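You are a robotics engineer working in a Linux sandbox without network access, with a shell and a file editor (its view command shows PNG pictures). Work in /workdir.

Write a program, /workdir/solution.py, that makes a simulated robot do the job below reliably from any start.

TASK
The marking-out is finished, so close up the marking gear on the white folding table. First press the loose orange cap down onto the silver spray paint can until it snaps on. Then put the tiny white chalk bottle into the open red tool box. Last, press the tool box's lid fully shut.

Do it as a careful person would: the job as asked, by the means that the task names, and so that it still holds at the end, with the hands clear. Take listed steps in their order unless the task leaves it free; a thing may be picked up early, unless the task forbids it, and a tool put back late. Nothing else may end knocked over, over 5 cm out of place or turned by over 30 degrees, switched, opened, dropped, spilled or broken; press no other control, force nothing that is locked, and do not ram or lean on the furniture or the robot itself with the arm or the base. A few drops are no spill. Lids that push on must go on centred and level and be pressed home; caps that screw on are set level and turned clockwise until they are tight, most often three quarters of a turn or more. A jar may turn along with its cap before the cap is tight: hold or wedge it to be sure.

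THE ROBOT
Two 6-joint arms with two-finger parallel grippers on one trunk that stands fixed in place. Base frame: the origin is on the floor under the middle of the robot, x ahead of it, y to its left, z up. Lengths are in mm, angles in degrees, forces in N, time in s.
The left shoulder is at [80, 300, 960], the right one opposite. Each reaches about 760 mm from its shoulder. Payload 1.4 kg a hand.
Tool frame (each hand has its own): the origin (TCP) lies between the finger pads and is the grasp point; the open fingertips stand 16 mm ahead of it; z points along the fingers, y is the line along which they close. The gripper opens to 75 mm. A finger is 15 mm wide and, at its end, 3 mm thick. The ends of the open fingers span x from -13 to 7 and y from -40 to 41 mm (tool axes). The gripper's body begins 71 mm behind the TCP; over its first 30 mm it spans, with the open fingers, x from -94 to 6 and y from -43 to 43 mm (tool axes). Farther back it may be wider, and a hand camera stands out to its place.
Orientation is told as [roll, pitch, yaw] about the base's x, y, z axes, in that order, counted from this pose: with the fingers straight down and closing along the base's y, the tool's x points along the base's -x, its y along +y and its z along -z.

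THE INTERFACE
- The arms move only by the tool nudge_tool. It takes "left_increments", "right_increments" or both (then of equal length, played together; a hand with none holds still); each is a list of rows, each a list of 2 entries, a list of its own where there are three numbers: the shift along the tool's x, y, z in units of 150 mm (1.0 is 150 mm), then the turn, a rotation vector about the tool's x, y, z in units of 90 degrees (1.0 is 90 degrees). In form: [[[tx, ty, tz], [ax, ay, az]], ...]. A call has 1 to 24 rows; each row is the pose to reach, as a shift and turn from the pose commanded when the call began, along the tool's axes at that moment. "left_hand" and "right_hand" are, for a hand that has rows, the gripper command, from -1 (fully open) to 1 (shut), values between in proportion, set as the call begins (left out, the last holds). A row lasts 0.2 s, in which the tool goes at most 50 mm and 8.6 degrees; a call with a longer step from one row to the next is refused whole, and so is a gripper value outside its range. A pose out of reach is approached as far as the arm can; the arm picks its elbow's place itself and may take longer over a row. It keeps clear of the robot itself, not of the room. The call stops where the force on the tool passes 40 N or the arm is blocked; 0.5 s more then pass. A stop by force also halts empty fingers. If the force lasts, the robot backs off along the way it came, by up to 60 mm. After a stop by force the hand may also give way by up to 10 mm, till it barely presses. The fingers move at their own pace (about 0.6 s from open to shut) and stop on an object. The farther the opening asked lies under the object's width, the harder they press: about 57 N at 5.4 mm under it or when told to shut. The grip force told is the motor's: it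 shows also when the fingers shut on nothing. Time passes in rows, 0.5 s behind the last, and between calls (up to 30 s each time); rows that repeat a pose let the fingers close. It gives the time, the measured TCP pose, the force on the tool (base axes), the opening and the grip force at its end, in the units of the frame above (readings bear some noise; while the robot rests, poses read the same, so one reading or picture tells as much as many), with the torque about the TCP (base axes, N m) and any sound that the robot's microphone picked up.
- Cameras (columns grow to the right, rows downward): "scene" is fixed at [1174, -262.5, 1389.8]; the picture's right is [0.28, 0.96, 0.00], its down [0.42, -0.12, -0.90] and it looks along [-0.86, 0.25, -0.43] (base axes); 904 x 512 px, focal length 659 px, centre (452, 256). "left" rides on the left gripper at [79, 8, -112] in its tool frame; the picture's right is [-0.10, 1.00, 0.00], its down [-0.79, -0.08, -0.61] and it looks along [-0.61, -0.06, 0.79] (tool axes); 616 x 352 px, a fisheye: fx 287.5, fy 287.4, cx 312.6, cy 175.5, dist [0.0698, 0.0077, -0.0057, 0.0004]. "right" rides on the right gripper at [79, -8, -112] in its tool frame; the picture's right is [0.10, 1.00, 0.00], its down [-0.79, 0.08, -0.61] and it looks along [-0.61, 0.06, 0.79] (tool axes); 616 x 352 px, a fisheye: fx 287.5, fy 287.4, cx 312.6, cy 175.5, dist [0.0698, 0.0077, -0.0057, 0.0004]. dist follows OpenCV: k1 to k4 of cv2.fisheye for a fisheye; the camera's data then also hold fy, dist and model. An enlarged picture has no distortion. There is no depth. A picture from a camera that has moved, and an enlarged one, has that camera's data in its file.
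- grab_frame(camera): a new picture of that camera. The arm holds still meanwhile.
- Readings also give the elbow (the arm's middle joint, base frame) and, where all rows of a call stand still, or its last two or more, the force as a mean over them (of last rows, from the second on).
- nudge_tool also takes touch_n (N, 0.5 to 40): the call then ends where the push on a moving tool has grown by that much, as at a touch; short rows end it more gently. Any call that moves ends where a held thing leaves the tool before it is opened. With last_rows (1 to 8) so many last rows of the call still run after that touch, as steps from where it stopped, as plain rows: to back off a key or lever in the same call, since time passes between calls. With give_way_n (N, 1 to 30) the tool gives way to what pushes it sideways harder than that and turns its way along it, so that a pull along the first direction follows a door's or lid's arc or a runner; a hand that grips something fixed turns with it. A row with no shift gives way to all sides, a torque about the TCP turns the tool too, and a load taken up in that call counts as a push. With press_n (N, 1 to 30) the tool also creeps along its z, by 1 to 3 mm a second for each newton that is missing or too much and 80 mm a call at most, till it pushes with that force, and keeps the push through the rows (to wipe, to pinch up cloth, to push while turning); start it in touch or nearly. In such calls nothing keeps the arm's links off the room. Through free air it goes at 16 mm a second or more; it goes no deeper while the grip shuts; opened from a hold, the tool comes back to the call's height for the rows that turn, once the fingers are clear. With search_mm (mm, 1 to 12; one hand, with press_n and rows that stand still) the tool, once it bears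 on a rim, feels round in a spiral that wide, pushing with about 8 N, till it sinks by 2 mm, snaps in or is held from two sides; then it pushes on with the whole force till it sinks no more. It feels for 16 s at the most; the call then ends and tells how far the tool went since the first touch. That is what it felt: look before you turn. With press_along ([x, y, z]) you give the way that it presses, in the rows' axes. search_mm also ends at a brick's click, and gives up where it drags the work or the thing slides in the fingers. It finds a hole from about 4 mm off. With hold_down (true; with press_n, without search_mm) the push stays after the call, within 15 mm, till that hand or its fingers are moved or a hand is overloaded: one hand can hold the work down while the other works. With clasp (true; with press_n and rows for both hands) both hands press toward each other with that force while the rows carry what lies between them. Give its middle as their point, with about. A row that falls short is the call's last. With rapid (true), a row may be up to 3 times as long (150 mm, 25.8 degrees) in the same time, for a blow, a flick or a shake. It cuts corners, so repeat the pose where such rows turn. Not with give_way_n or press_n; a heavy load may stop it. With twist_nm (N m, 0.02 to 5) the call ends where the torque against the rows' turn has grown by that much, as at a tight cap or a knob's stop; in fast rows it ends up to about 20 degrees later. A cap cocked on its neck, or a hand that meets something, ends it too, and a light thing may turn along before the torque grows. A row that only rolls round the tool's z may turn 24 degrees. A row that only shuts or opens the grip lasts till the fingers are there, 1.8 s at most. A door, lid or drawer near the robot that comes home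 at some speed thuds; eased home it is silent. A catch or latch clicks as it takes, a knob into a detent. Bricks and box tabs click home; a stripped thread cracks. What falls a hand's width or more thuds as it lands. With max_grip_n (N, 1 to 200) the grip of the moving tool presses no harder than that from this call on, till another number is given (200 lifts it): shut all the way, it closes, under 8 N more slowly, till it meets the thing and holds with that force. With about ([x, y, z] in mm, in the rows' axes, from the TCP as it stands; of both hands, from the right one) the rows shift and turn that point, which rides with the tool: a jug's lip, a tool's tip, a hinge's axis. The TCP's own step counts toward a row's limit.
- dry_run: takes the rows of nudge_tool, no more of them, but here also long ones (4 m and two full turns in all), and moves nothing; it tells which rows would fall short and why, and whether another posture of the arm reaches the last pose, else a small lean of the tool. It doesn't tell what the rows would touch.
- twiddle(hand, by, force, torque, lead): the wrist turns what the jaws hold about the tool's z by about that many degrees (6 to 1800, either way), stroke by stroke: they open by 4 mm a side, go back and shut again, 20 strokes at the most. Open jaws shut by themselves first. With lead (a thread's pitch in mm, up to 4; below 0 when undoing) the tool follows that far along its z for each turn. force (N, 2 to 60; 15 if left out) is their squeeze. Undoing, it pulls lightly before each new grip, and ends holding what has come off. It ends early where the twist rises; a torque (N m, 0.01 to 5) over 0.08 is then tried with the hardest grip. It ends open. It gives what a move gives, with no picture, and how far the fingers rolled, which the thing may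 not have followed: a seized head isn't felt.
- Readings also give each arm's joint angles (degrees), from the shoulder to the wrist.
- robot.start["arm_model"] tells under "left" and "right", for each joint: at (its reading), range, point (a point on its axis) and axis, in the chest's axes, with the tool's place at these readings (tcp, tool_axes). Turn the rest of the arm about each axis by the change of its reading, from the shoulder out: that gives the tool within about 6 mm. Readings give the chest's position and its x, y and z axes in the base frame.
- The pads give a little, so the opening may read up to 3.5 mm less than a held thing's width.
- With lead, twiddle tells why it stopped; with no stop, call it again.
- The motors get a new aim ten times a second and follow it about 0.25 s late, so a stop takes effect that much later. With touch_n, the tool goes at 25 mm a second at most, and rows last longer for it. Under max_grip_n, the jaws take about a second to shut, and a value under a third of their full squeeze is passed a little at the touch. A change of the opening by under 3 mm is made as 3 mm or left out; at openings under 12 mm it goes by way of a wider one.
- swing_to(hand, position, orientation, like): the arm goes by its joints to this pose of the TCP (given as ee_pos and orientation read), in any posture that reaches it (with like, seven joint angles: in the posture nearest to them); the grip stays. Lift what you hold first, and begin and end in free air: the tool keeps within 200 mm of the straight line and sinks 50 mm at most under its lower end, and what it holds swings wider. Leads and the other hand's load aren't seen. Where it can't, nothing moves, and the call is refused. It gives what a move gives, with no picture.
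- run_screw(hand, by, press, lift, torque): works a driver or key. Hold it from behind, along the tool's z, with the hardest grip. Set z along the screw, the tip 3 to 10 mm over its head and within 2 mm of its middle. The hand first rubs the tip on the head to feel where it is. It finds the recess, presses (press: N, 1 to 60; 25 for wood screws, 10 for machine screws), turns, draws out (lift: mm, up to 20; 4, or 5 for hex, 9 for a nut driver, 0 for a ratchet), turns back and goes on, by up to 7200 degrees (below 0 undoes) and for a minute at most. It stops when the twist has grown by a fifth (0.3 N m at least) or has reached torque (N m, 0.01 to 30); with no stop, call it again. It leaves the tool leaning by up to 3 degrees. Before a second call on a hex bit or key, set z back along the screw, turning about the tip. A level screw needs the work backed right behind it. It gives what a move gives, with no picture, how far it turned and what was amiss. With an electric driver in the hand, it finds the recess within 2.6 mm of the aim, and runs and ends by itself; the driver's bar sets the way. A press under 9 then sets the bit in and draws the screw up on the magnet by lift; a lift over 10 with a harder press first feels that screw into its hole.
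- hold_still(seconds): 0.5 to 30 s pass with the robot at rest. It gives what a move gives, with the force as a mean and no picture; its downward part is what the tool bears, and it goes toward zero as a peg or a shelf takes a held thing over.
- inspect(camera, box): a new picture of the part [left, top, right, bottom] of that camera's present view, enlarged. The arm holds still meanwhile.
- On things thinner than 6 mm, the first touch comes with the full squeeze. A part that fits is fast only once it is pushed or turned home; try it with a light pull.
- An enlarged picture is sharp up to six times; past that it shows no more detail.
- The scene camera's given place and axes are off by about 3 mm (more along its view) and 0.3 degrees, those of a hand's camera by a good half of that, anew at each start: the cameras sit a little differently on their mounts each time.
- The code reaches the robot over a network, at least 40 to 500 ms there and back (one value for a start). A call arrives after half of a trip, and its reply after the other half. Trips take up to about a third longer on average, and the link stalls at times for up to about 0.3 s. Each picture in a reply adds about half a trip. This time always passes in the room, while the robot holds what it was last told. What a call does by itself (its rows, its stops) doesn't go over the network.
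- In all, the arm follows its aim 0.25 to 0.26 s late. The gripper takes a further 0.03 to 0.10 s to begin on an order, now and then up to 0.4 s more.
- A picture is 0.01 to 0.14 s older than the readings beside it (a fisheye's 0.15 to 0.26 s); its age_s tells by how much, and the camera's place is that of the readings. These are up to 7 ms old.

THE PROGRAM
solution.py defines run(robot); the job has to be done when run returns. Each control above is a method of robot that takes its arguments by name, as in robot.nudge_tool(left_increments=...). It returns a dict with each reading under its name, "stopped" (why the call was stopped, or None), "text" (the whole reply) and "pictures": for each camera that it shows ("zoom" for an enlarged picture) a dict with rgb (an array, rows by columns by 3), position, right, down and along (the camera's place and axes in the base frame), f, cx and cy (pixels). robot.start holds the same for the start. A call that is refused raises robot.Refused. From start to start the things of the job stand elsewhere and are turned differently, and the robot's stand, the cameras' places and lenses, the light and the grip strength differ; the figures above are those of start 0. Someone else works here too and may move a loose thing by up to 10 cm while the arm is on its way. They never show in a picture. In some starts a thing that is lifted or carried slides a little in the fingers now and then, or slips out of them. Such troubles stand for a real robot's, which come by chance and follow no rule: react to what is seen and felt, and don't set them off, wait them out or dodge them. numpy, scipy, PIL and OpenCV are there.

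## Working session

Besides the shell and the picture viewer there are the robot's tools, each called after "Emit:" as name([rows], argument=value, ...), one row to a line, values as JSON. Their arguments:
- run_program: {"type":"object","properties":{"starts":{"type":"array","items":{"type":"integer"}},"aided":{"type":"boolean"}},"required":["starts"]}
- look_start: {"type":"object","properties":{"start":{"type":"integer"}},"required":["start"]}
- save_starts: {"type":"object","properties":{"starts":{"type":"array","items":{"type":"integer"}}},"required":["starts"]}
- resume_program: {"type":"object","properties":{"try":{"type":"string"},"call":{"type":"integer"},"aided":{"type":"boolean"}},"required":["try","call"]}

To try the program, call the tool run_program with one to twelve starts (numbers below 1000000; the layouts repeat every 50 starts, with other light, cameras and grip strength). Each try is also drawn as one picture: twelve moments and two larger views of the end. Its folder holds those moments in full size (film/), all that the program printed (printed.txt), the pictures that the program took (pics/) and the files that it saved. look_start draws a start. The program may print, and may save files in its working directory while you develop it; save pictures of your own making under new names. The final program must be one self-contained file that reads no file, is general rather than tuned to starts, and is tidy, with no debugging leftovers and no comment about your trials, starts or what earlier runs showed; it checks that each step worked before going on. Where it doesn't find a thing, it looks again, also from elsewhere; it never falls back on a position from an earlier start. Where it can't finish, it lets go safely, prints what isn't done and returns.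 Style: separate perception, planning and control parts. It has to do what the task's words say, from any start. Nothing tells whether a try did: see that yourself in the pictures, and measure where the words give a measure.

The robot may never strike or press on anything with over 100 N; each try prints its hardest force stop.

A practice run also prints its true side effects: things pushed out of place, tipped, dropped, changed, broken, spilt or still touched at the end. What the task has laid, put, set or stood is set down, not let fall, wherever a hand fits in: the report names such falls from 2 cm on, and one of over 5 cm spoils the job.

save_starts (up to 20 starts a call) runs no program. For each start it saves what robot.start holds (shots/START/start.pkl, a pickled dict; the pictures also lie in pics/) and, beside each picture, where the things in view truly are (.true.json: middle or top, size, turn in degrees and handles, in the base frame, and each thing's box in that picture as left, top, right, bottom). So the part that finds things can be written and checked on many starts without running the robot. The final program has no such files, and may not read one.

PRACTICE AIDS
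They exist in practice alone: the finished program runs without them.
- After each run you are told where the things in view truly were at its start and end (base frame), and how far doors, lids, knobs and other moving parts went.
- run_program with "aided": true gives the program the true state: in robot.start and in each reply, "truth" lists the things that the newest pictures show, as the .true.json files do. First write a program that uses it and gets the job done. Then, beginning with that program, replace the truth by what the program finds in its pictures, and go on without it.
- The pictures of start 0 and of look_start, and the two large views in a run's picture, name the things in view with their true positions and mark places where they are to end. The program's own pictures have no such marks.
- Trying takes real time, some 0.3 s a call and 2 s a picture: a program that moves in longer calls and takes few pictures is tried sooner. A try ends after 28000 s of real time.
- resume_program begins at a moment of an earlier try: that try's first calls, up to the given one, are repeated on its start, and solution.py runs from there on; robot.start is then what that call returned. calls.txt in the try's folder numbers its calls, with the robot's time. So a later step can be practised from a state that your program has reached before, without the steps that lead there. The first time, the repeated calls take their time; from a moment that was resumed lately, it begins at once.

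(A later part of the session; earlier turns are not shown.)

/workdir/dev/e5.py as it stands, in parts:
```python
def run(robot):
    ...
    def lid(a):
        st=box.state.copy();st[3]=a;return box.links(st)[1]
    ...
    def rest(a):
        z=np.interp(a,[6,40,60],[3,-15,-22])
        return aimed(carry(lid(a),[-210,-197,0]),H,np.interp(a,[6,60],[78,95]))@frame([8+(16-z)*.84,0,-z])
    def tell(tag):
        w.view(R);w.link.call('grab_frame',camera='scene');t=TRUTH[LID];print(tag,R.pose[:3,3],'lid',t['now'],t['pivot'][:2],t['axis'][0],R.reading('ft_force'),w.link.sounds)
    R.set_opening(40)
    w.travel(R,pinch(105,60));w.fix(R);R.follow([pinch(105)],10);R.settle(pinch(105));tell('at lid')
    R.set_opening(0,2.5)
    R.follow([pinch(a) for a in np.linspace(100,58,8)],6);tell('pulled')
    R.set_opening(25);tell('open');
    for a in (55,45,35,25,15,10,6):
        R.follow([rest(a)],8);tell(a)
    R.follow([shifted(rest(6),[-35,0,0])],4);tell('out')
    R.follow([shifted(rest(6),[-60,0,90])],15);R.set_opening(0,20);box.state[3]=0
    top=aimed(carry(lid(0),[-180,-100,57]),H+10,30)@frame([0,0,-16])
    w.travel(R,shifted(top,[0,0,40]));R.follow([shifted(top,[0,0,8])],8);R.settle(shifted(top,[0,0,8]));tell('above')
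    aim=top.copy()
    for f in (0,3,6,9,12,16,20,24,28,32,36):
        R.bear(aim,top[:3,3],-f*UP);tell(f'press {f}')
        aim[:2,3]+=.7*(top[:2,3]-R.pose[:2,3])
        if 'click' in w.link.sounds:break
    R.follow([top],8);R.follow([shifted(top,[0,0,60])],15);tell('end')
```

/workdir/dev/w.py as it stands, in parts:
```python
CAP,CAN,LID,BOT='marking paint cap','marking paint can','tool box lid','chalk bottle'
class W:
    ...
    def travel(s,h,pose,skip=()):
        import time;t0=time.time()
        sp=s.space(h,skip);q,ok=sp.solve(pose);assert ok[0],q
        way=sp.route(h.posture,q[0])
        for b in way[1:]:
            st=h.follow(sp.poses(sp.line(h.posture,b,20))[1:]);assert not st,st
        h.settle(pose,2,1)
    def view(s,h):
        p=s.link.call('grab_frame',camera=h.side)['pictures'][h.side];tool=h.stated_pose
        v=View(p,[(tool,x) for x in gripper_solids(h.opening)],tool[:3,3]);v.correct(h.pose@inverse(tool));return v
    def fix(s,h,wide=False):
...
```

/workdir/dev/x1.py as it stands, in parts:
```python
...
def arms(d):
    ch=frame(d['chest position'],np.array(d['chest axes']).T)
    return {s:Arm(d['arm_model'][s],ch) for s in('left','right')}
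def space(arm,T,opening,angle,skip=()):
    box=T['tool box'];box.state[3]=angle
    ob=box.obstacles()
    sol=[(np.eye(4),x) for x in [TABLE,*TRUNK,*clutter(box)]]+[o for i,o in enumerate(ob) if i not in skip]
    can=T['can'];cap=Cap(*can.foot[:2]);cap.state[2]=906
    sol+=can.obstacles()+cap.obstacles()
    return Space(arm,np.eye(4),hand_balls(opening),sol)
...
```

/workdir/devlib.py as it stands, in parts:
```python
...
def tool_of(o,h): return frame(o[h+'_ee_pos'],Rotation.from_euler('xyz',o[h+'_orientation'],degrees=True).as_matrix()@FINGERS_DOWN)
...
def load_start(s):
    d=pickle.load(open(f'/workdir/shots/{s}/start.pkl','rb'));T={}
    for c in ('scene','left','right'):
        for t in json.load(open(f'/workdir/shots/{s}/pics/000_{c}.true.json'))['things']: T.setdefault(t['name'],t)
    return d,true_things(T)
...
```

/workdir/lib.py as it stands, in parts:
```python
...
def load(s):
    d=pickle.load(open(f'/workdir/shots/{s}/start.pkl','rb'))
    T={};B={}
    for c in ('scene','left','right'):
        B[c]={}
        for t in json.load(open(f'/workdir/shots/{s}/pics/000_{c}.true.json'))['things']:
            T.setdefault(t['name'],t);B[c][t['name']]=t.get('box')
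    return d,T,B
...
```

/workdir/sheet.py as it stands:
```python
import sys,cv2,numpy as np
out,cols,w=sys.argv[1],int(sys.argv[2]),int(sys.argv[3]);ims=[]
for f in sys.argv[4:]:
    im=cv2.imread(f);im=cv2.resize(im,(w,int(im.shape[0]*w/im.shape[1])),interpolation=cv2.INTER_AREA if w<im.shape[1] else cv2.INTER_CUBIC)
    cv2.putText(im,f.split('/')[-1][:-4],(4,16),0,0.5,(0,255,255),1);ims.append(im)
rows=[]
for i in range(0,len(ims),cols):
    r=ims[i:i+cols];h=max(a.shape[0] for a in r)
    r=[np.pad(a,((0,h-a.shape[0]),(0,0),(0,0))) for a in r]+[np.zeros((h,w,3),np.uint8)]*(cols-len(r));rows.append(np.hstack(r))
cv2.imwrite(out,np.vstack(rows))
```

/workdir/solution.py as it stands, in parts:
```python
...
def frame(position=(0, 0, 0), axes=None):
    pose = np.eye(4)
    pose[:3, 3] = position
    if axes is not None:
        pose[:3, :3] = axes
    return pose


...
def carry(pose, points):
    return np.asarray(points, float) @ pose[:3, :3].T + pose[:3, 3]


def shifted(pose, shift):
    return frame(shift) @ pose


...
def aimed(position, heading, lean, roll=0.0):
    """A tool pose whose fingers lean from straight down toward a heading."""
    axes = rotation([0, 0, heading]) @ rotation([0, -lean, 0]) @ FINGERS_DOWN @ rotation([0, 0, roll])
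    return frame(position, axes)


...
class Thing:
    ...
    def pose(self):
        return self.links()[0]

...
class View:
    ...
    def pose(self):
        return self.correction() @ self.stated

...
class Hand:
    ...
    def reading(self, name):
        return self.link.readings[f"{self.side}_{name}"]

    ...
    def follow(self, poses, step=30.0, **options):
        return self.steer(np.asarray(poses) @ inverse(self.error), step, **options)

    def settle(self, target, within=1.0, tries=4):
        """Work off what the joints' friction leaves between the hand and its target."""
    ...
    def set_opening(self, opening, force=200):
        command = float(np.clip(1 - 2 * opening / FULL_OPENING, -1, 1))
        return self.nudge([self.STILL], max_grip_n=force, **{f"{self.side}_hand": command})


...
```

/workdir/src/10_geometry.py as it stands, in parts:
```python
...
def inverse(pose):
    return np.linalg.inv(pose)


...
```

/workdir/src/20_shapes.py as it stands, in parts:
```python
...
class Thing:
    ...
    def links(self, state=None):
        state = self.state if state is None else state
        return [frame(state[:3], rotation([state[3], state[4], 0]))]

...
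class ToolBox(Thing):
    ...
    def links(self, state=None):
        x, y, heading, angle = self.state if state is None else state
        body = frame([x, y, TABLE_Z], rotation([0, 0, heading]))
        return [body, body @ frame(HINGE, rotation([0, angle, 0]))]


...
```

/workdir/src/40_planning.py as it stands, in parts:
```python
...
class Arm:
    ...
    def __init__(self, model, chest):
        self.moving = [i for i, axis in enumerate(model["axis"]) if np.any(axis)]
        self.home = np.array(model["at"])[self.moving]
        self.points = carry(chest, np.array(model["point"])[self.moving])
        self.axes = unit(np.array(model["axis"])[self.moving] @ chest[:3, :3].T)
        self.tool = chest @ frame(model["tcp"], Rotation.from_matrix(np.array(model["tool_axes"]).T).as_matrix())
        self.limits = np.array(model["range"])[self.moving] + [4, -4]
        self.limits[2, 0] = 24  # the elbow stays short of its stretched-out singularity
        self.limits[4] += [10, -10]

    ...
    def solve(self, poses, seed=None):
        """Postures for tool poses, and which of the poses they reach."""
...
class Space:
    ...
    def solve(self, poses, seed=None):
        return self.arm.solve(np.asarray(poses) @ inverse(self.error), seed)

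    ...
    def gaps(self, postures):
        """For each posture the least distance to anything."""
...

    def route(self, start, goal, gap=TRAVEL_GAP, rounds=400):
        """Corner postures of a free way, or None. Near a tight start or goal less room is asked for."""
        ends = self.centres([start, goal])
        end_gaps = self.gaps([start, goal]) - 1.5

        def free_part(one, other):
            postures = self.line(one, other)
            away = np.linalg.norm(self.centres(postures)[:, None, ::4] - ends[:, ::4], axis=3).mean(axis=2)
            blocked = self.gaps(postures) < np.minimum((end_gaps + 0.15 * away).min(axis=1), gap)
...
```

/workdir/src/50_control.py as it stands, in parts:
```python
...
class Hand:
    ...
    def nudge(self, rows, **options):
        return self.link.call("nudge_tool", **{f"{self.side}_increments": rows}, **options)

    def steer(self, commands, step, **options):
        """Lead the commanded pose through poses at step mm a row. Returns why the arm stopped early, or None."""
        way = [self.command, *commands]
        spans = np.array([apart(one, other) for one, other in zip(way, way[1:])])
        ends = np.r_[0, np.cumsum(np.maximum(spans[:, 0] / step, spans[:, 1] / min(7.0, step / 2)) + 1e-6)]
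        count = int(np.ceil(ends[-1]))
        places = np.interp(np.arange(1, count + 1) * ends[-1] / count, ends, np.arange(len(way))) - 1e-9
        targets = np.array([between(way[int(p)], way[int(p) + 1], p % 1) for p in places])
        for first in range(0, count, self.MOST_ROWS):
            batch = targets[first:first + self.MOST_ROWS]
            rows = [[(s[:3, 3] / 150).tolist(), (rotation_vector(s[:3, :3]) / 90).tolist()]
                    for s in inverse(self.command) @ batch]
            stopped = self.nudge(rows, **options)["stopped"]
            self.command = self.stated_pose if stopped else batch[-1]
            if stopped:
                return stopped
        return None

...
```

Emit:
run_program(starts=[3], aided=true)

```text
start 3: the program ran to its end; ended at 52 s after 61 calls; force stops 0; side effects: none; picture: runs/011_start3/film.png
truly, at the start (base frame, mm): marking paint can middle [379.0, 79.0, 842.0], turned -87.0 degrees; chalk bottle middle [295.0, -49.0, 777.0], turned 165.0 degrees; tool box middle [530.0, -40.0, 801.0], turned -90.0 degrees; tool box lid middle [705.0, -40.0, 957.0], turned to 105.0 degrees (shut 0.0, open 105.0); delivery note middle [420.0, 340.0, 740.0], its own corners [[346.0, 181.0, 740.0], [552.0, 225.0, 740.0], [494.0, 499.0, 740.0], [288.0, 455.0, 740.0]], 100% lying open; travel mug lid middle [600.0, 465.0, 938.0], turned 0.0 degrees; travel mug middle [600.0, 465.0, 833.0], turned 0.0 degrees; marking paint cap middle [260.0, 100.0, 768.0], turned 0.0 degrees; white screw carton middle [472.0, -515.0, 875.0], turned -4.0 degrees; anchor box middle [810.0, 220.0, 777.0], turned -12.0 degrees; folding plan table middle [578.0, 667.0, 370.0], turned 0.0 degrees; orange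 carton back flap middle [744.0, -490.0, 918.0], turned to 118.0 degrees (shut 0.0, open 200.0)
truly, at the end (base frame, mm): marking paint can middle [379.0, 79.0, 842.0], turned -87.0 degrees; chalk bottle middle [295.0, -49.0, 777.0], turned 165.0 degrees; tool box middle [529.0, -40.0, 801.0], turned -90.0 degrees; tool box lid middle [528.0, -40.0, 907.0], turned to -0.0 degrees (shut 0.0, open 105.0); marking paint cap middle [260.0, 100.0, 768.0], turned 0.0 degrees; delivery note middle [420.0, 340.0, 740.0], its own corners [[346.0, 181.0, 740.0], [552.0, 225.0, 740.0], [494.0, 499.0, 740.0], [288.0, 455.0, 740.0]], 100% lying open; white screw carton middle [472.0, -515.0, 875.0], turned -4.0 degrees; travel mug lid middle [600.0, 465.0, 938.0], turned 0.0 degrees; site radio volume dial middle [814.0, -217.0, 838.0], turned to 0.0 degrees (shut 0.0, open 120.0); travel mug middle [600.0, 465.0, 833.0], turned 0.0 degrees
truly, parts that move: tool box lid turns from 0 (shut) to 105 (open) degrees: 105 at the start, -0 to 105 on the way, -0 at the end; orange carton back flap turns from 0 (shut) to 200 (open) degrees: 118 at the start, 118 to 118 on the way, 118 at the end; site radio volume dial turns from 0 (shut) to 120 (open) degrees: 0 at the start, 0 to 0 on the way, 0 at the end
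  err [-2.2  2.  -1.6] [-0.2 -1.6 -0.5] sd [0.9 1.  1.3 0.2 0.1 0.1] [0.9, 0.74, 0.82, 0.53]
  err [-4.3 -0.6 -3.3] [-0.3 -2.7 -0.3] sd [2.9 0.9 1.8 0.2 1.2 0.6] [0.0, 0.0, 0.0, 0.66]
at lid [ 677.1 -237.  1018.9] lid 105.0 [636.0, -40.0] 0.0 [-5.9, 0.2, -1.3] 
pulled [ 552.8 -236.3 1002.7] lid 60.4 [635.0, -40.0] 0.01 [1.1, -0.8, 2.3] 
open [ 552.6 -236.4 1001.9] lid 58.7 [635.0, -40.0] 0.01 [1.9, -0.2, 0.0] 
55 [ 538.7 -237.   992. ] lid 54.3 [635.0, -40.0] 0.01 [3.9, 0.0, -5.1] 
45 [ 504.1 -237.4  964.1] lid 42.9 [635.0, -40.0] 0.01 [6.0, 0.7, -5.0] 
35 [ 470.7 -239.2  934. ] lid 31.2 [635.0, -40.0] 0.01 [2.5, -0.6, -2.7] 
25 [ 444.6 -239.4  909.6] lid 21.0 [635.0, -40.0] 0.01 [1.2, -0.8, -2.3] 
15 [ 423.1 -239.7  878.3] lid 8.4 [635.0, -40.0] 0.01 [2.5, -1.5, -1.8] 
10 [ 420.8 -240.3  872.7] lid 6.8 [635.0, -40.0] 0.01 [-0.2, 0.4, 3.9] 
6 [ 421.6 -239.3  871.6] lid 6.6 [635.0, -40.0] 0.0 [-2.5, -2.1, 5.0] 
out [ 386.8 -237.3  863.8] lid -0.0 [635.0, -40.0] 0.01 [1.6, 0.7, -3.0] click
above [ 448.1 -141.6  941.9] lid -0.0 [635.0, -40.0] 0.01 [0.0, 0.0, 1.1] click
press 0 [ 449.1 -141.9  939.5] lid -0.0 [635.0, -40.0] 0.01 [-2.4, -0.9, 0.6] click
end [ 449.7 -141.9  989.9] lid -0.0 [635.0, -40.0] 0.01 [-0.2, -0.1, -1.2] click
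```

```bash
cd /workdir && python - <<'E'
s=open('dev/e5.py').read()
s=s.replace("""    for a in (55,45,35,25,15,10,6):
        R.follow([rest(a)],8);tell(a)
    R.follow([shifted(rest(6),[-35,0,0])],4);tell('out')
    R.follow([shifted(rest(6),[-60,0,90])],15)""","""    R.follow([rest(a) for a in (55,50,45)],8);tell(45)
    def flat(a,roll,z,y,l):
        return aimed(carry(lid(a),[-210,y,0]),H,l,roll)@frame([(8+(16-z)*.84)*np.cos(np.radians(roll)),0,-z])
    R.follow([flat(42,0,-15,-160,90)],8);R.set_opening(0,5);tell('in')
    for a,roll,z,l in((35,30,-10,88),(28,60,-5,86),(20,90,0,84),(10,90,4,82),(5,90,6,80),(2,90,8,80)):
        p=flat(a,roll,z,-160,l);R.follow([p],8);R.settle(p,2,1);tell((a,roll))
    for k in (5,10,15,30):
        R.follow([shifted(p,[-k,0,0])],2);tell(k)
    R.follow([shifted(p,[-60,0,90])],15)""").replace("if 'click' in w.link.sounds:break","if 'click' in w.link.sounds and f>8:break")
open('dev/e7.py','w').write(s)
E
cat src/[1-5]*.py dev/w.py dev/e7.py dev/dbg.py > solution.py
```

```text
(no output)
```

Emit:
run_program(starts=[3], aided=true)

```text
start 3: the program ran to its end; ended at 84 s after 91 calls; force stops 0; side effects: none; picture: runs/012_start3/film.png
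truly, at the start (base frame, mm): marking paint can middle [379.0, 79.0, 842.0], turned -87.0 degrees; chalk bottle middle [295.0, -49.0, 777.0], turned 165.0 degrees; tool box middle [530.0, -40.0, 801.0], turned -90.0 degrees; tool box lid middle [705.0, -40.0, 957.0], turned to 105.0 degrees (shut 0.0, open 105.0); delivery note middle [420.0, 340.0, 740.0], its own corners [[346.0, 181.0, 740.0], [552.0, 225.0, 740.0], [494.0, 499.0, 740.0], [288.0, 455.0, 740.0]], 100% lying open; travel mug lid middle [600.0, 465.0, 938.0], turned 0.0 degrees; travel mug middle [600.0, 465.0, 833.0], turned 0.0 degrees; marking paint cap middle [260.0, 100.0, 768.0], turned 0.0 degrees; white screw carton middle [472.0, -515.0, 875.0], turned -4.0 degrees; anchor box middle [810.0, 220.0, 777.0], turned -12.0 degrees; folding plan table middle [578.0, 667.0, 370.0], turned 0.0 degrees; orange carton back flap middle [744.0, -490.0, 918.0], turned to 118.0 degrees (shut 0.0, open 200.0)
truly, at the end (base frame, mm): marking paint can middle [379.0, 79.0, 842.0], turned -87.0 degrees; chalk bottle middle [295.0, -49.0, 777.0], turned 165.0 degrees; tool box middle [531.0, -41.0, 801.0], turned -90.0 degrees; tool box lid middle [530.0, -41.0, 907.0], turned to -0.0 degrees (shut 0.0, open 105.0); marking paint cap middle [260.0, 100.0, 768.0], turned 0.0 degrees; delivery note middle [420.0, 340.0, 740.0], its own corners [[346.0, 181.0, 740.0], [552.0, 225.0, 740.0], [494.0, 499.0, 740.0], [288.0, 455.0, 740.0]], 100% lying open; travel mug lid middle [600.0, 465.0, 938.0], turned 0.0 degrees; site radio volume dial middle [814.0, -217.0, 838.0], turned to 0.0 degrees (shut 0.0, open 120.0); travel mug middle [600.0, 465.0, 833.0], turned 0.0 degrees; white screw carton middle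 [472.0, -515.0, 875.0], turned -4.0 degrees
truly, parts that move: tool box lid turns from 0 (shut) to 105 (open) degrees: 105 at the start, -0 to 105 on the way, -0 at the end; orange carton back flap turns from 0 (shut) to 200 (open) degrees: 118 at the start, 118 to 118 on the way, 118 at the end; site radio volume dial turns from 0 (shut) to 120 (open) degrees: 0 at the start, 0 to 0 on the way, 0 at the end
  err [-2.2  2.  -1.6] [-0.2 -1.6 -0.5] sd [0.9 1.  1.3 0.2 0.1 0.1] [0.9, 0.74, 0.82, 0.53]
  err [-4.1 -0.1 -3.2] [-0.4 -2.6 -0.4] sd [2.9 0.8 1.8 0.2 1.2 0.5] [0.0, 0.0, 0.0, 0.67]
at lid [ 677.9 -237.1 1019.3] lid 105.0 [636.0, -40.0] 0.0 [0.3, 0.1, 0.1] 
pulled [ 552.4 -236.3 1001.4] lid 59.5 [635.0, -40.0] 0.0 [0.8, -0.3, -0.1] 
open [ 551.8 -236.7 1000.6] lid 58.2 [635.0, -40.0] 0.0 [1.7, -0.6, 0.4] 
45 [ 503.6 -237.9  964.2] lid 42.7 [635.0, -40.0] 0.0 [4.1, 0.0, -4.2] 
in [ 492.6 -205.6  962.9] lid 40.3 [635.0, -40.0] 0.0 [0.0, 0.0, -0.5] 
(35, 30) [ 471.6 -188.5  954.1] lid 34.2 [635.0, -40.0] 0.0 [-1.6, -0.1, -3.3] 
(28, 60) [ 452.1 -186.6  945.6] lid 27.8 [635.0, -40.0] 0.0 [2.3, 2.5, -6.7] 
(20, 90) [ 435.2 -195.7  924.8] lid 19.0 [635.0, -40.0] 0.0 [-0.4, 1.7, -2.0] 
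(10, 90) [ 435.2 -195.8  925.1] lid 19.2 [635.0, -40.0] 0.0 [0.2, 1.8, 1.3] 
(5, 90) [ 434.8 -197.9  912.4] lid 15.5 [637.0, -40.0] -0.01 [-0.6, -0.6, 2.9] 
(2, 90) [ 434.6 -197.2  910.3] lid 14.9 [637.0, -40.0] -0.01 [-1.0, -1.5, 1.8] 
5 [ 441.2 -199.5  944.3] lid 23.8 [637.0, -40.0] -0.01 [1.1, 1.0, -6.5] 
10 [ 441.  -199.3  948.6] lid 25.0 [637.0, -40.0] -0.01 [4.6, 1.1, -5.9] 
15 [ 435.1 -199.6  949.8] lid 24.8 [637.0, -40.0] -0.01 [1.2, -0.6, 0.3] 
30 [ 425.  -200.1  968.5] lid -0.0 [637.0, -40.0] -0.01 [3.3, -0.4, -1.5] click
above [ 448.  -141.4  943.5] lid -0.0 [637.0, -40.0] -0.01 [4.9, 1.5, 1.7] click
press 0 [ 480.6 -140.  1036.3] lid -0.0 [637.0, -40.0] -0.01 [-8.1, -3.4, -6.0] click
press 3 [ 457.1 -144.7 1019.4] lid -0.0 [637.0, -40.0] -0.01 [5.9, 2.4, 2.8] click
press 6 [ 445.7 -142.9 1010.2] lid -0.0 [637.0, -40.0] -0.01 [8.5, 3.0, 4.0] click
press 9 [ 439.4 -143.4 1006.4] lid -0.0 [637.0, -40.0] -0.01 [-2.7, -1.6, -0.8] click
end [ 480.1 -139.4 1095. ] lid -0.0 [637.0, -40.0] -0.01 [-9.8, -4.6, -8.2] click
```

```bash
cd /workdir && python - <<'E'
import pickle
st,L=pickle.load(open('runs/012_start3/log.pkl','rb'))
for i,(n,a,r) in enumerate(L):
    if n=='nudge_tool' and 34<i<80:
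        extra=[l for l in r['text'].split('\n') if not l.startswith(('left_','right_','chest','clock','left joints','right joints'))]
        print(i,r['right_ee_pos'],r['right_joint angles'],r['stopped'],extra,[k for k in r if not k.startswith(('left','right','chest'))] if extra else '')
E
```

```text
37 [435.8, -188.1, 916.9] [14.2, 19.3, 0.0, 164.6, -83.5, 99.4, 91.3] None [] 
38 [438.1, -191.4, 924.4] [13.9, 18.7, 0.0, 164.6, -84.1, 99.9, 91.7] None [] 
41 [438.0, -191.5, 924.7] [13.9, 18.7, 0.0, 164.6, -84.1, 99.9, 91.9] None ['right hand out of reach, approached as far as the arm can: row 2 (row 2: joint 4 at its end (1 is at the shoulder); short by 9.0 mm and 0.0 degrees)'] ['stopped', 'text', 'clock', 'truth', 'pictures']
42 [438.1, -191.5, 924.8] [13.9, 18.8, 0.0, 164.6, -84.3, 99.9, 91.9] None ['right hand out of reach, approached as far as the arm can: row 1 (row 1: joint 4 at its end (1 is at the shoulder); short by 10.0 mm and 1.0 degrees)'] ['stopped', 'text', 'clock', 'truth', 'pictures']
45 [437.3, -191.1, 923.1] [13.8, 15.0, 0.0, 164.2, -77.6, 99.6, 91.9] None [] 
46 [437.7, -193.6, 912.0] [13.5, 21.2, 0.0, 164.4, -84.7, 99.7, 92.5] None ['right hand out of reach, approached as far as the arm can: row 2 (row 2: joint 4 at its end (1 is at the shoulder); short by 5.0 mm and 0.0 degrees)'] ['stopped', 'text', 'clock', 'truth', 'pictures']
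49 [441.7, -193.6, 927.1] [13.4, 11.9, 0.0, 162.9, -72.0, 99.7, 91.9] None [] 
50 [437.6, -193.0, 909.8] [14.1, 21.1, 0.0, 164.4, -84.1, 100.8, 92.3] None ['right hand out of reach, approached as far as the arm can: row 3 (row 3: joint 4 at its end (1 is at the shoulder); short by 10.0 mm and 1.0 degrees)'] ['stopped', 'text', 'clock', 'truth', 'pictures']
53 [444.1, -195.3, 943.6] [13.2, 3.9, 0.0, 161.0, -60.7, 100.1, 91.9] None [] 
56 [443.9, -195.1, 948.0] [13.3, 3.1, 0.0, 161.1, -60.6, 100.1, 91.9] None [] 
59 [438.0, -195.4, 949.1] [13.4, 1.5, 0.0, 162.2, -60.1, 100.2, 91.9] None [] 
62 [428.0, -195.9, 968.1] [14.0, -2.4, 0.0, 164.8, -62.7, 100.9, 91.9] None ['heard: click'] ['stopped', 'text', 'clock', 'heard', 'truth', 'pictures']
65 [393.4, -197.3, 1055.2] [16.2, -35.4, 0.0, 157.7, -22.5, 103.0, 92.2] None [] 
66 [393.0, -196.9, 1055.3] [16.4, -35.6, 0.0, 157.7, -22.4, 103.2, 92.2] None [] 
67 [478.7, -142.7, 1070.9] [22.2, 27.6, 0.0, 50.8, 73.1, 97.1, 11.0] None [] 
68 [453.4, -140.8, 988.5] [23.4, 19.0, 0.0, 81.6, 53.4, 96.7, 12.0] None [] 
69 [479.0, -141.6, 1037.5] [22.1, 24.2, 0.0, 63.8, 63.5, 96.7, 10.8] None [] 
70 [453.9, -142.1, 954.9] [23.2, 19.2, 0.0, 89.0, 45.9, 96.6, 11.8] None [] 
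71 [447.3, -141.6, 940.9] [23.6, 17.6, 0.0, 94.5, 41.5, 96.6, 12.1] None [] 
72 [445.9, -141.6, 938.8] [23.6, 17.2, 0.0, 95.5, 40.5, 96.6, 12.5] None [] 
75 [478.6, -140.3, 1031.5] [22.3, 24.0, 0.0, 65.6, 62.1, 96.6, 10.8] None [] 
78 [454.9, -145.1, 1014.7] [23.0, 20.3, 0.0, 73.8, 60.6, 97.0, 11.3] None [] 
```

```bash
cd /workdir && python - <<'E'
s=open('src/50_control.py').read()
s=s.replace("""            stopped = self.nudge(rows, **options)["stopped"]
""","""            reply = self.nudge(rows, **options)
            stopped = reply["stopped"] or ("out of reach" if "out of reach" in reply["text"] else None)
""")
open('src/50_control.py','w').write(s)
s=open('src/40_planning.py').read()
s=s.replace("+ [4, -4]","+ [7, -7]")
open('src/40_planning.py','w').write(s)
s=open('dev/e7.py').read()
s=s.replace("((35,30,-10,88),(28,60,-5,86),(20,90,0,84),(10,90,4,82),(5,90,6,80),(2,90,8,80))","((35,30,-10,88),(28,60,-5,84),(20,90,0,80),(10,90,4,78),(5,90,6,76),(2,90,8,76))").replace("[95,70]","[95,76]")
open('dev/e7.py','w').write(s)
E
cat src/[1-5]*.py dev/w.py dev/e7.py dev/dbg.py > solution.py
```

```text
(no output)
```

Emit:
run_program(starts=[0], aided=true)

```text
start 0: the program ran to its end; ended at 98 s after 89 calls; force stops 0; side effects: none; picture: runs/013_start0/film.png
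truly, at the start (base frame, mm): marking paint can middle [409.0, 99.0, 842.0], turned -130.0 degrees; chalk bottle middle [271.0, -15.0, 777.0], turned 60.0 degrees; tool box middle [580.0, -40.0, 801.0], turned -90.0 degrees; tool box lid middle [755.0, -40.0, 957.0], turned to 105.0 degrees (shut 0.0, open 105.0); delivery note middle [470.0, 340.0, 740.0], its own corners [[396.0, 181.0, 740.0], [602.0, 225.0, 740.0], [544.0, 499.0, 740.0], [338.0, 455.0, 740.0]], 100% lying open; marking paint cap middle [310.0, 100.0, 768.0], turned 0.0 degrees; travel mug lid middle [650.0, 465.0, 938.0], turned 0.0 degrees; travel mug middle [650.0, 465.0, 833.0], turned 0.0 degrees; white screw carton middle [522.0, -515.0, 875.0], turned -4.0 degrees
truly, at the end (base frame, mm): marking paint can middle [409.0, 99.0, 842.0], turned -129.0 degrees; chalk bottle middle [271.0, -15.0, 777.0], turned 60.0 degrees; tool box middle [574.0, -41.0, 801.0], turned -91.0 degrees; tool box lid middle [573.0, -41.0, 907.0], turned to -0.0 degrees (shut 0.0, open 105.0); marking paint cap middle [310.0, 100.0, 768.0], turned 0.0 degrees; delivery note middle [470.0, 340.0, 740.0], its own corners [[396.0, 181.0, 740.0], [602.0, 225.0, 740.0], [544.0, 499.0, 740.0], [338.0, 455.0, 740.0]], 100% lying open; white screw carton middle [522.0, -515.0, 875.0], turned -4.0 degrees; site radio volume dial middle [864.0, -217.0, 838.0], turned to 0.0 degrees (shut 0.0, open 120.0); travel mug lid middle [650.0, 465.0, 938.0], turned 0.0 degrees
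truly, parts that move: tool box lid turns from 0 (shut) to 105 (open) degrees: 105 at the start, -0 to 105 on the way, -0 at the end; orange carton back flap turns from 0 (shut) to 200 (open) degrees: 118 at the start, 118 to 118 on the way, 118 at the end; site radio tuning dial turns from 0 (shut) to 180 (open) degrees: 0 at the start, 0 to 0 on the way, 0 at the end; site radio volume dial turns from 0 (shut) to 120 (open) degrees: 0 at the start, 0 to 0 on the way, 0 at the end
  err [-2.9 -2.4  2.4] [-0.2  1.4  0.5] sd [1.1 1.2 1.5 0.2 0.2 0.2] [0.89, 0.68, 0.68, 0.5]
  err [0.5 1.  5. ] [-0.5  2.9  0.2] sd [2.8 0.3 2.  0.2 1.2 0.3] [0.0, 0.0, 0.0, 0.72]
at lid [ 727.7 -237.  1018.4] lid 105.0 [686.0, -40.0] 0.0 [-6.8, 0.2, -0.4] 
pulled [ 602.9 -235.3 1008.1] lid 61.4 [683.0, -41.0] 0.02 [2.6, -0.1, 1.2] 
open [ 602.7 -236.2 1006.8] lid 58.0 [683.0, -41.0] 0.02 [1.2, -0.3, -0.4] 
45 [ 554.9 -238.   961.6] lid 41.4 [683.0, -41.0] 0.02 [3.7, 0.1, -3.5] 
in [ 543.7 -206.3  959.8] lid 39.0 [683.0, -41.0] 0.02 [1.6, -0.8, -1.1] 
(35, 30) [ 521.3 -187.6  955.7] lid 33.8 [683.0, -41.0] 0.02 [-2.1, -0.7, -0.6] 
(28, 60) [ 501.3 -186.   946.3] lid 26.7 [683.0, -41.0] 0.02 [0.6, 2.6, -4.7] 
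(20, 90) [ 484.4 -196.3  924.9] lid 16.6 [683.0, -42.0] 0.01 [1.9, 3.5, -4.9] 
(10, 90) [ 470.4 -198.8  888.8] lid 5.8 [683.0, -42.0] 0.01 [1.8, 0.2, -2.3] 
(5, 90) [ 467.4 -199.4  874.3] lid 1.7 [683.0, -42.0] 0.01 [0.4, -0.6, -0.7] 
(2, 90) [ 466.9 -198.7  873.1] lid 1.6 [683.0, -42.0] 0.01 [-0.9, -0.8, 4.2] 
5 [ 465.7 -198.4  873.2] lid 1.5 [683.0, -42.0] 0.01 [3.0, 0.3, 2.3] 
10 [ 461.5 -198.1  873.6] lid 1.4 [682.0, -43.0] 0.02 [4.3, 0.6, 2.4] 
15 [ 455.7 -198.1  873.9] lid 1.0 [680.0, -44.0] 0.03 [4.2, -0.3, -0.2] 
30 [ 439.3 -200.3  869.8] lid -0.0 [680.0, -44.0] 0.03 [1.6, -1.2, -3.7] click
above [ 498.4 -141.9  943.6] lid -0.0 [680.0, -44.0] 0.03 [1.0, 1.4, 2.2] click
press 0 [ 498.8 -141.1  942. ] lid -0.0 [680.0, -44.0] 0.03 [0.1, 0.1, 2.5] click
press 3 [ 495.3 -142.7  934.7] lid -0.0 [680.0, -44.0] 0.03 [4.1, 1.7, 5.4] click
press 6 [ 495.1 -142.5  933.7] lid -0.0 [680.0, -44.0] 0.03 [0.1, -0.4, 5.2] click
press 9 [ 494.8 -142.1  932.9] lid -0.0 [680.0, -44.0] 0.03 [-1.2, -1.3, 8.1] click
end [ 497.1 -141.8  987.6] lid -0.0 [680.0, -44.0] 0.03 [-1.8, -1.7, -3.0] click
```

```bash
cd /workdir && python sheet.py view/a.png 2 760 shots/9/pics/000_right.png shots/9/pics/000_left.png shots/9/pics/000_scene.png shots/2/pics/000_scene.png runs/011_start3/film/11*.png shots/2/pics/000_left.png
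```

```text
(no output)
```

View /workdir/view/a.png

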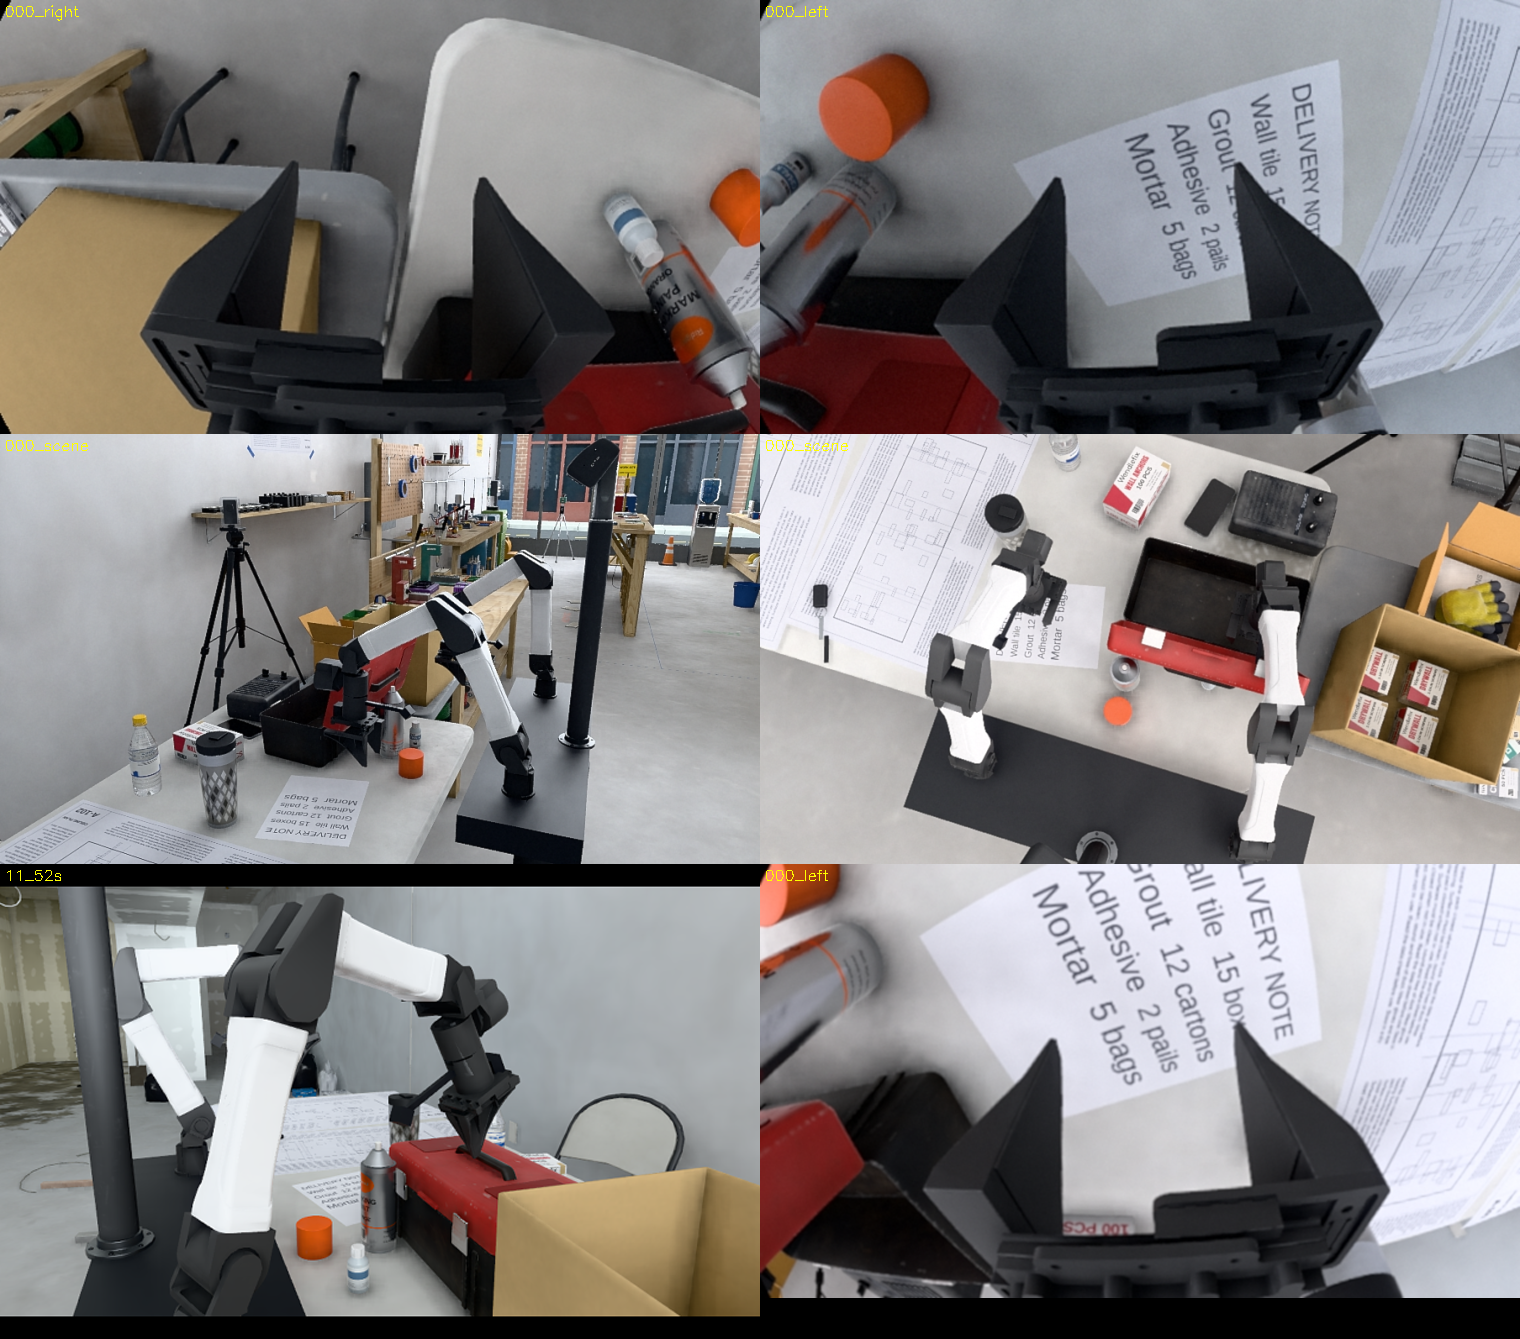

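```bash
cd /workdir && cat > dev/x2.py <<'E'
import sys;sys.path.insert(0,'/workdir');sys.path.insert(0,'/workdir/dev')
from x1 import *
for s in (2,9):
    d,T=load_start(s);A=arms(d);box=T['tool box'];H=box.state[2]-180
    print(s,'can',T['can'].foot,'in lid frame',carry(inverse(box.links()[1]),T['can'].foot+[[0,0,166],[0,0,222]]))
    for side in('left','right'):
      for y in(-45,0,45):
        out=[]
        for a in (105,80,55,30,5):
            sp=space(A[side],T,40,a,skip=[12]);lid=box.links()[1];best=''
            for l in (20,30,40,50,60,70,80,90):
                P=[aimed(carry(lid,[-106,y,86]),H+dh,l,r+k)@frame([0,0,-6]) for dh in(-30,-15,0,15,30) for r in(-90,90) for k in(-15,0,15)]
                P=[p for p in P if abs(p[:3,1]@lid[:3,1])<.3]
                q,ok=sp.solve(P);g=sp.gaps(q);ok&=g>3;best+=str(min(9,ok.sum()))
            out.append(best)
        print(side,y,*out)
      sg=-1 if side=='left' else 1
      for r in (60,110,160):
        out=[]
        for a in (105,80,55,30,5):
            sp=space(A[side],T,75,a,skip=range(0,13));lid=box.links()[1];best=''
            for sw in (-60,-45,-30,-15,0,15,30,45,60):
                z=np.array([np.sin(np.radians(sw)),-sg*np.cos(np.radians(sw)),0]);n=0
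                for f in(1,-1):
                    y=np.array([0,0,f]);P=lid@frame([-r,sg*195,28],np.c_[np.cross(y,z),y,z]);q,ok=sp.solve(P);n+=(ok[0] and sp.gaps(q)[0]>5)*(1 if f>0 else 2)
                best+=str(n)
            out.append(best)
        print(side,'cage',r,*out)
E
python dev/x2.py
```

```text
2 can [345.  56. 740.] in lid frame [[ -70.1 -157.9   99.5]
 [-124.2 -157.9   85. ]]
left -45 00389975 36789975 03679999 02799991 02699500
left 0 00269998 03668999 00369999 00149994 00269400
left 45 00167889 00338999 00136999 00017998 00028200
left cage 60 000000111 000000333 000000000 000000000 000000000
left cage 110 000000000 000000331 000000000 000000000 000100000
left cage 160 000002333 000000310 000000000 000000000 011000000
right -45 00389990 69999997 99999999 79999999 39999500
right 0 00399970 69999998 99999999 99999999 99999600
right 45 00499960 89999997 99999999 99999999 99999600
right cage 60 000000000 000000000 000000000 000000000 000000000
right cage 110 000000000 000000000 000000000 000000000 000000000
right cage 160 000000001 000000000 000000000 000000000 000000000
9 can [443.  15. 740.] in lid frame [[ -72.   -23.4  106.5]
 [-126.1  -23.4   92. ]]
left -45 00000000 59993113 09999995 00899994 00199600
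left 0 00000000 09993111 02899993 00499993 00079500
left 45 00389999 06999989 00599997 00069993 00019500
left cage 60 000000333 000000000 000000000 000000000 011000000
left cage 110 000000333 000000000 000000000 000000000 111000000
left cage 160 000000033 000000000 000000000 000000000 110000000
right -45 00000000 02560000 01479990 00269993 00048400
right 0 00000000 17993123 04899995 00589994 00269400
right 45 00157891 49999999 27999999 02799996 00599500
right cage 60 000000000 000000000 000000000 000000000 000000000
right cage 110 000000000 000000000 000000000 000000000 000000000
right cage 160 000000001 000000000 000000000 000000000 000000000
```

```bash
cd /workdir && cat > dev/e8.py <<'E'
def run(robot):
    w=W(robot);L,R=w.hands['left'],w.hands['right'];box=w.T['tool box']
    w.travel(L,aimed([260,240,1050],-35,25));w.fix(L,True)
    w.travel(R,aimed([270,-260,1080],20,30));w.fix(R,True)
    H=box.state[2]-180
    def lid(a):
        st=box.state.copy();st[3]=a;return box.links(st)[1]
    def grip(a,back=0):
        return aimed(carry(lid(a),[-106,40,86]),H+10,np.interp(a,[0,105],[35,55]),-90)@frame([0,0,-6-back])
    def tell(tag):
        w.view(R);w.view(L);t=TRUTH[LID];print(tag,R.pose[:3,3],'lid',t['now'],t['pivot'][:2],t['axis'][0],R.reading('ft_force'),R.opening,w.link.sounds)
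    R.set_opening(45)
    w.travel(R,grip(105,60));w.fix(R);R.follow([grip(105)],8);R.settle(grip(105));tell('at')
    R.set_opening(0,8);tell('shut');b=105
    for a in (90,75,60,45,30,15,4):
        R.follow([grip(x) for x in np.linspace(b,a,4)[1:]],6);tell(a);b=a
    R.set_opening(45);tell('open')
    R.follow([grip(4,60)],10);tell('end')
E
cat src/[1-5]*.py dev/w.py dev/e8.py dev/dbg.py > solution.py
```

```text
(no output)
```

Emit:
run_program(starts=[2], aided=true)

```text
start 2: the program crashed; ended at 4 s after 3 calls; force stops 0; side effects: none; picture: runs/014_start2/film.png
truly, at the start (base frame, mm): marking paint can middle [345.0, 56.0, 842.0], turned -84.0 degrees; chalk bottle middle [392.0, -140.0, 777.0], turned -44.0 degrees; tool box middle [568.0, -98.0, 801.0], turned 91.0 degrees; tool box lid middle [393.0, -101.0, 957.0], turned to 105.0 degrees (shut 0.0, open 105.0); delivery note middle [420.0, 290.0, 740.0], its own corners [[346.0, 131.0, 740.0], [552.0, 175.0, 740.0], [494.0, 449.0, 740.0], [288.0, 405.0, 740.0]], 100% lying open; travel mug lid middle [600.0, 415.0, 938.0], turned 0.0 degrees; travel mug middle [600.0, 415.0, 833.0], turned 0.0 degrees; marking paint cap middle [260.0, 50.0, 768.0], turned 0.0 degrees; screw box middle [530.0, -510.0, 775.0], turned -4.0 degrees; screw box middle [412.0, -510.0, 775.0], turned -4.0 degrees; site radio volume dial middle [814.0, -267.0, 838.0], turned to 0.0 degrees (shut 0.0, open 120.0); white screw carton middle [472.0, -565.0, 875.0], turned -4.0 degrees; site radio middle [850.0, -197.0, 782.0], turned 0.0 degrees; folding plan table middle [578.0, 617.0, 370.0], turned 0.0 degrees; mobile phone middle [830.0, -20.0, 744.0], turned 75.0 degrees; site radio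 tuning dial middle [886.0, -267.0, 838.0], turned to 0.0 degrees (shut 0.0, open 180.0)
truly, at the end (base frame, mm): marking paint can middle [345.0, 56.0, 842.0], turned -84.0 degrees; chalk bottle middle [392.0, -140.0, 777.0], turned -44.0 degrees; tool box middle [568.0, -98.0, 801.0], turned 91.0 degrees; tool box lid middle [393.0, -101.0, 957.0], turned to 105.0 degrees (shut 0.0, open 105.0); marking paint cap middle [260.0, 50.0, 768.0], turned 0.0 degrees; screw box middle [530.0, -510.0, 775.0], turned -4.0 degrees; screw box middle [412.0, -510.0, 775.0], turned -4.0 degrees; site radio volume dial middle [814.0, -267.0, 838.0], turned to 0.0 degrees (shut 0.0, open 120.0); delivery note middle [420.0, 290.0, 740.0], its own corners [[346.0, 131.0, 740.0], [552.0, 175.0, 740.0], [494.0, 449.0, 740.0], [288.0, 405.0, 740.0]], 100% lying open; white screw carton middle [472.0, -565.0, 875.0], turned -4.0 degrees; site radio middle [850.0, -197.0, 782.0], turned 0.0 degrees; travel mug lid middle [600.0, 415.0, 938.0], turned 0.0 degrees; mobile phone middle [830.0, -20.0, 744.0], turned 75.0 degrees; site radio tuning dial middle [886.0, -267.0, 838.0], turned to 0.0 degrees (shut 0.0, open 180.0); orange carton back flap middle [744.0, -540.0, 918.0], turned to 118.0 degrees (shut 0.0, open 200.0); travel mug middle [600.0, 415.0, 833.0], turned 0.0 degrees
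truly, parts that move: tool box lid turns from 0 (shut) to 105 (open) degrees: 105 at the start, 105 to 105 on the way, 105 at the end; site radio volume dial turns from 0 (shut) to 120 (open) degrees: 0 at the start, 0 to 0 on the way, 0 at the end; site radio tuning dial turns from 0 (shut) to 180 (open) degrees: 0 at the start, 0 to 0 on the way, 0 at the end; orange carton back flap turns from 0 (shut) to 200 (open) degrees: 118 at the start, 118 to 118 on the way, 118 at the end
  err [-3.9  1.2 -1.5] [-1.4  2.3  1.8] sd [0.8 0.9 0.9 0.2 0.1 0.1] [0.93, 0.65, 0.43, 0.69]
Traceback (most recent call last):
  File "solution.py", line 871, in run
    try: _run(robot)
         ~~~~^^^^^^^
  File "solution.py", line 831, in run
    w.travel(R,aimed([270,-260,1080],20,30));w.fix(R,True)
    ~~~~~~~~^^^^^^^^^^^^^^^^^^^^^^^^^^^^^^^^
  File "solution.py", line 811, in travel
    for b in way[1:]:
             ~~~^^^^
TypeError: 'NoneType' object is not subscriptable
```

```bash
cd /workdir && cat > dev/x3.py <<'E'
import sys;sys.path.insert(0,'/workdir');sys.path.insert(0,'/workdir/dev')
from x1 import *
import time
d,T=load_start(2);A=arms(d);box=T['tool box'];arm=A['right']
q0=np.array(d['right_joint angles'])[arm.moving];p0=tool_of(d,'right');print(p0[:3,3],q0)
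sp=space(arm,T,75,105);pl=sp.planes
def each(q):
    o=[]
    for p in pl: sp.planes=[p];o.append(sp.gaps(q)[0])
    sp.planes=pl;return np.array(o).round()
print(each(q0))
for sh in ([0,0,50],[30,0,50],[60,0,60],[60,0,100],[60,0,150],[60,0,200],[60,0,260]):
    for l in (0,20,40):
        q,ok=sp.solve(aimed(p0[:3,3]+sh,0,l),q0);print(sh,l,ok,q[0],sp.gaps(q))
q,ok=sp.solve(aimed([270,-260,1080],20,30));print(q,ok,sp.gaps(q))
for n in (400,2000):
    t=time.time();w=sp.route(q0,q[0],rounds=n);print(w and len(w),time.time()-t)
E
python dev/x3.py
```

```text
[ 483.1 -195.   876.5] [12.5 51.2 54.4 74.1 89.5 12.8]
[121. 122. 154.  66. 154. 120. 116.  88.   5. 154.  43.  93.   6.  25.  11. 154.  38.  15.  11. 154. 154.]
[0, 0, 50] 0 [False] [12.7 53.2 39.  81.  90.  12.7] [14.7]
[0, 0, 50] 20 [ True] [14.4 28.3 81.1 51.2 94.9 13.6] [-18.4]
[0, 0, 50] 40 [ True] [ 16.7  12.9 108.8  19.5 100.6  12.9] [-28.5]
[30, 0, 50] 0 [False] [11.9 66.8 24.  81.  90.  11.9] [-10.4]
[30, 0, 50] 20 [ True] [13.5 35.4 70.  55.  94.6 12.7] [6.1]
[30, 0, 50] 40 [ True] [ 15.4  18.8 101.1  21.1  99.8  11.9] [-19.9]
[60, 0, 60] 0 [False] [11.2 80.6 24.  81.  90.  11.3] [-41.8]
[60, 0, 60] 20 [ True] [12.6 44.1 53.3 63.  94.3 11.9] [30.1]
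[60, 0, 60] 40 [ True] [14.3 24.5 90.9 25.5 99.2 11.1] [6.4]
[60, 0, 100] 0 [False] [11.2 78.3 24.  81.  90.  11.3] [-38.6]
[60, 0, 100] 20 [ True] [12.6 47.5 37.9 75.  94.3 11.9] [-4.1]
[60, 0, 100] 40 [ True] [14.3 23.3 83.4 34.2 99.2 11.1] [16.8]
[60, 0, 150] 0 [False] [11.2 78.3 24.  81.  90.  11.3] [-38.7]
[60, 0, 150] 20 [False] [12.6 61.8 24.  81.  94.3 11.9] [0.3]
[60, 0, 150] 40 [ True] [14.3 23.9 71.1 45.9 99.2 11.1] [-19.]
[60, 0, 200] 0 [False] [11.2 78.2 24.  81.  90.  11.3] [-39.3]
[60, 0, 200] 20 [False] [12.6 63.7 24.  81.  94.3 11.9] [-7.4]
[60, 0, 200] 40 [ True] [14.3 27.8 53.6 59.5 99.2 11.1] [16.2]
[60, 0, 260] 0 [False] [11.2 78.1 24.  81.  90.  11.3] [-38.7]
[60, 0, 260] 20 [False] [12.6 65.6 24.  81.  94.3 11.8] [-8.9]
[60, 0, 260] 40 [False] [14.3 45.2 24.  81.  99.2 11. ] [17.4]
[[  8.3 -25.4 102.8  73.1  84.2 -10.2]] [ True] [48.]
None 2.7091634273529053
4 5.488888740539551
```

```bash
cd /workdir && sed -i 's/gap=TRAVEL_GAP, rounds=400/gap=TRAVEL_GAP, rounds=2500/' src/40_planning.py && cat src/[1-5]*.py dev/w.py dev/e8.py dev/dbg.py > solution.py
```

```text
(no output)
```

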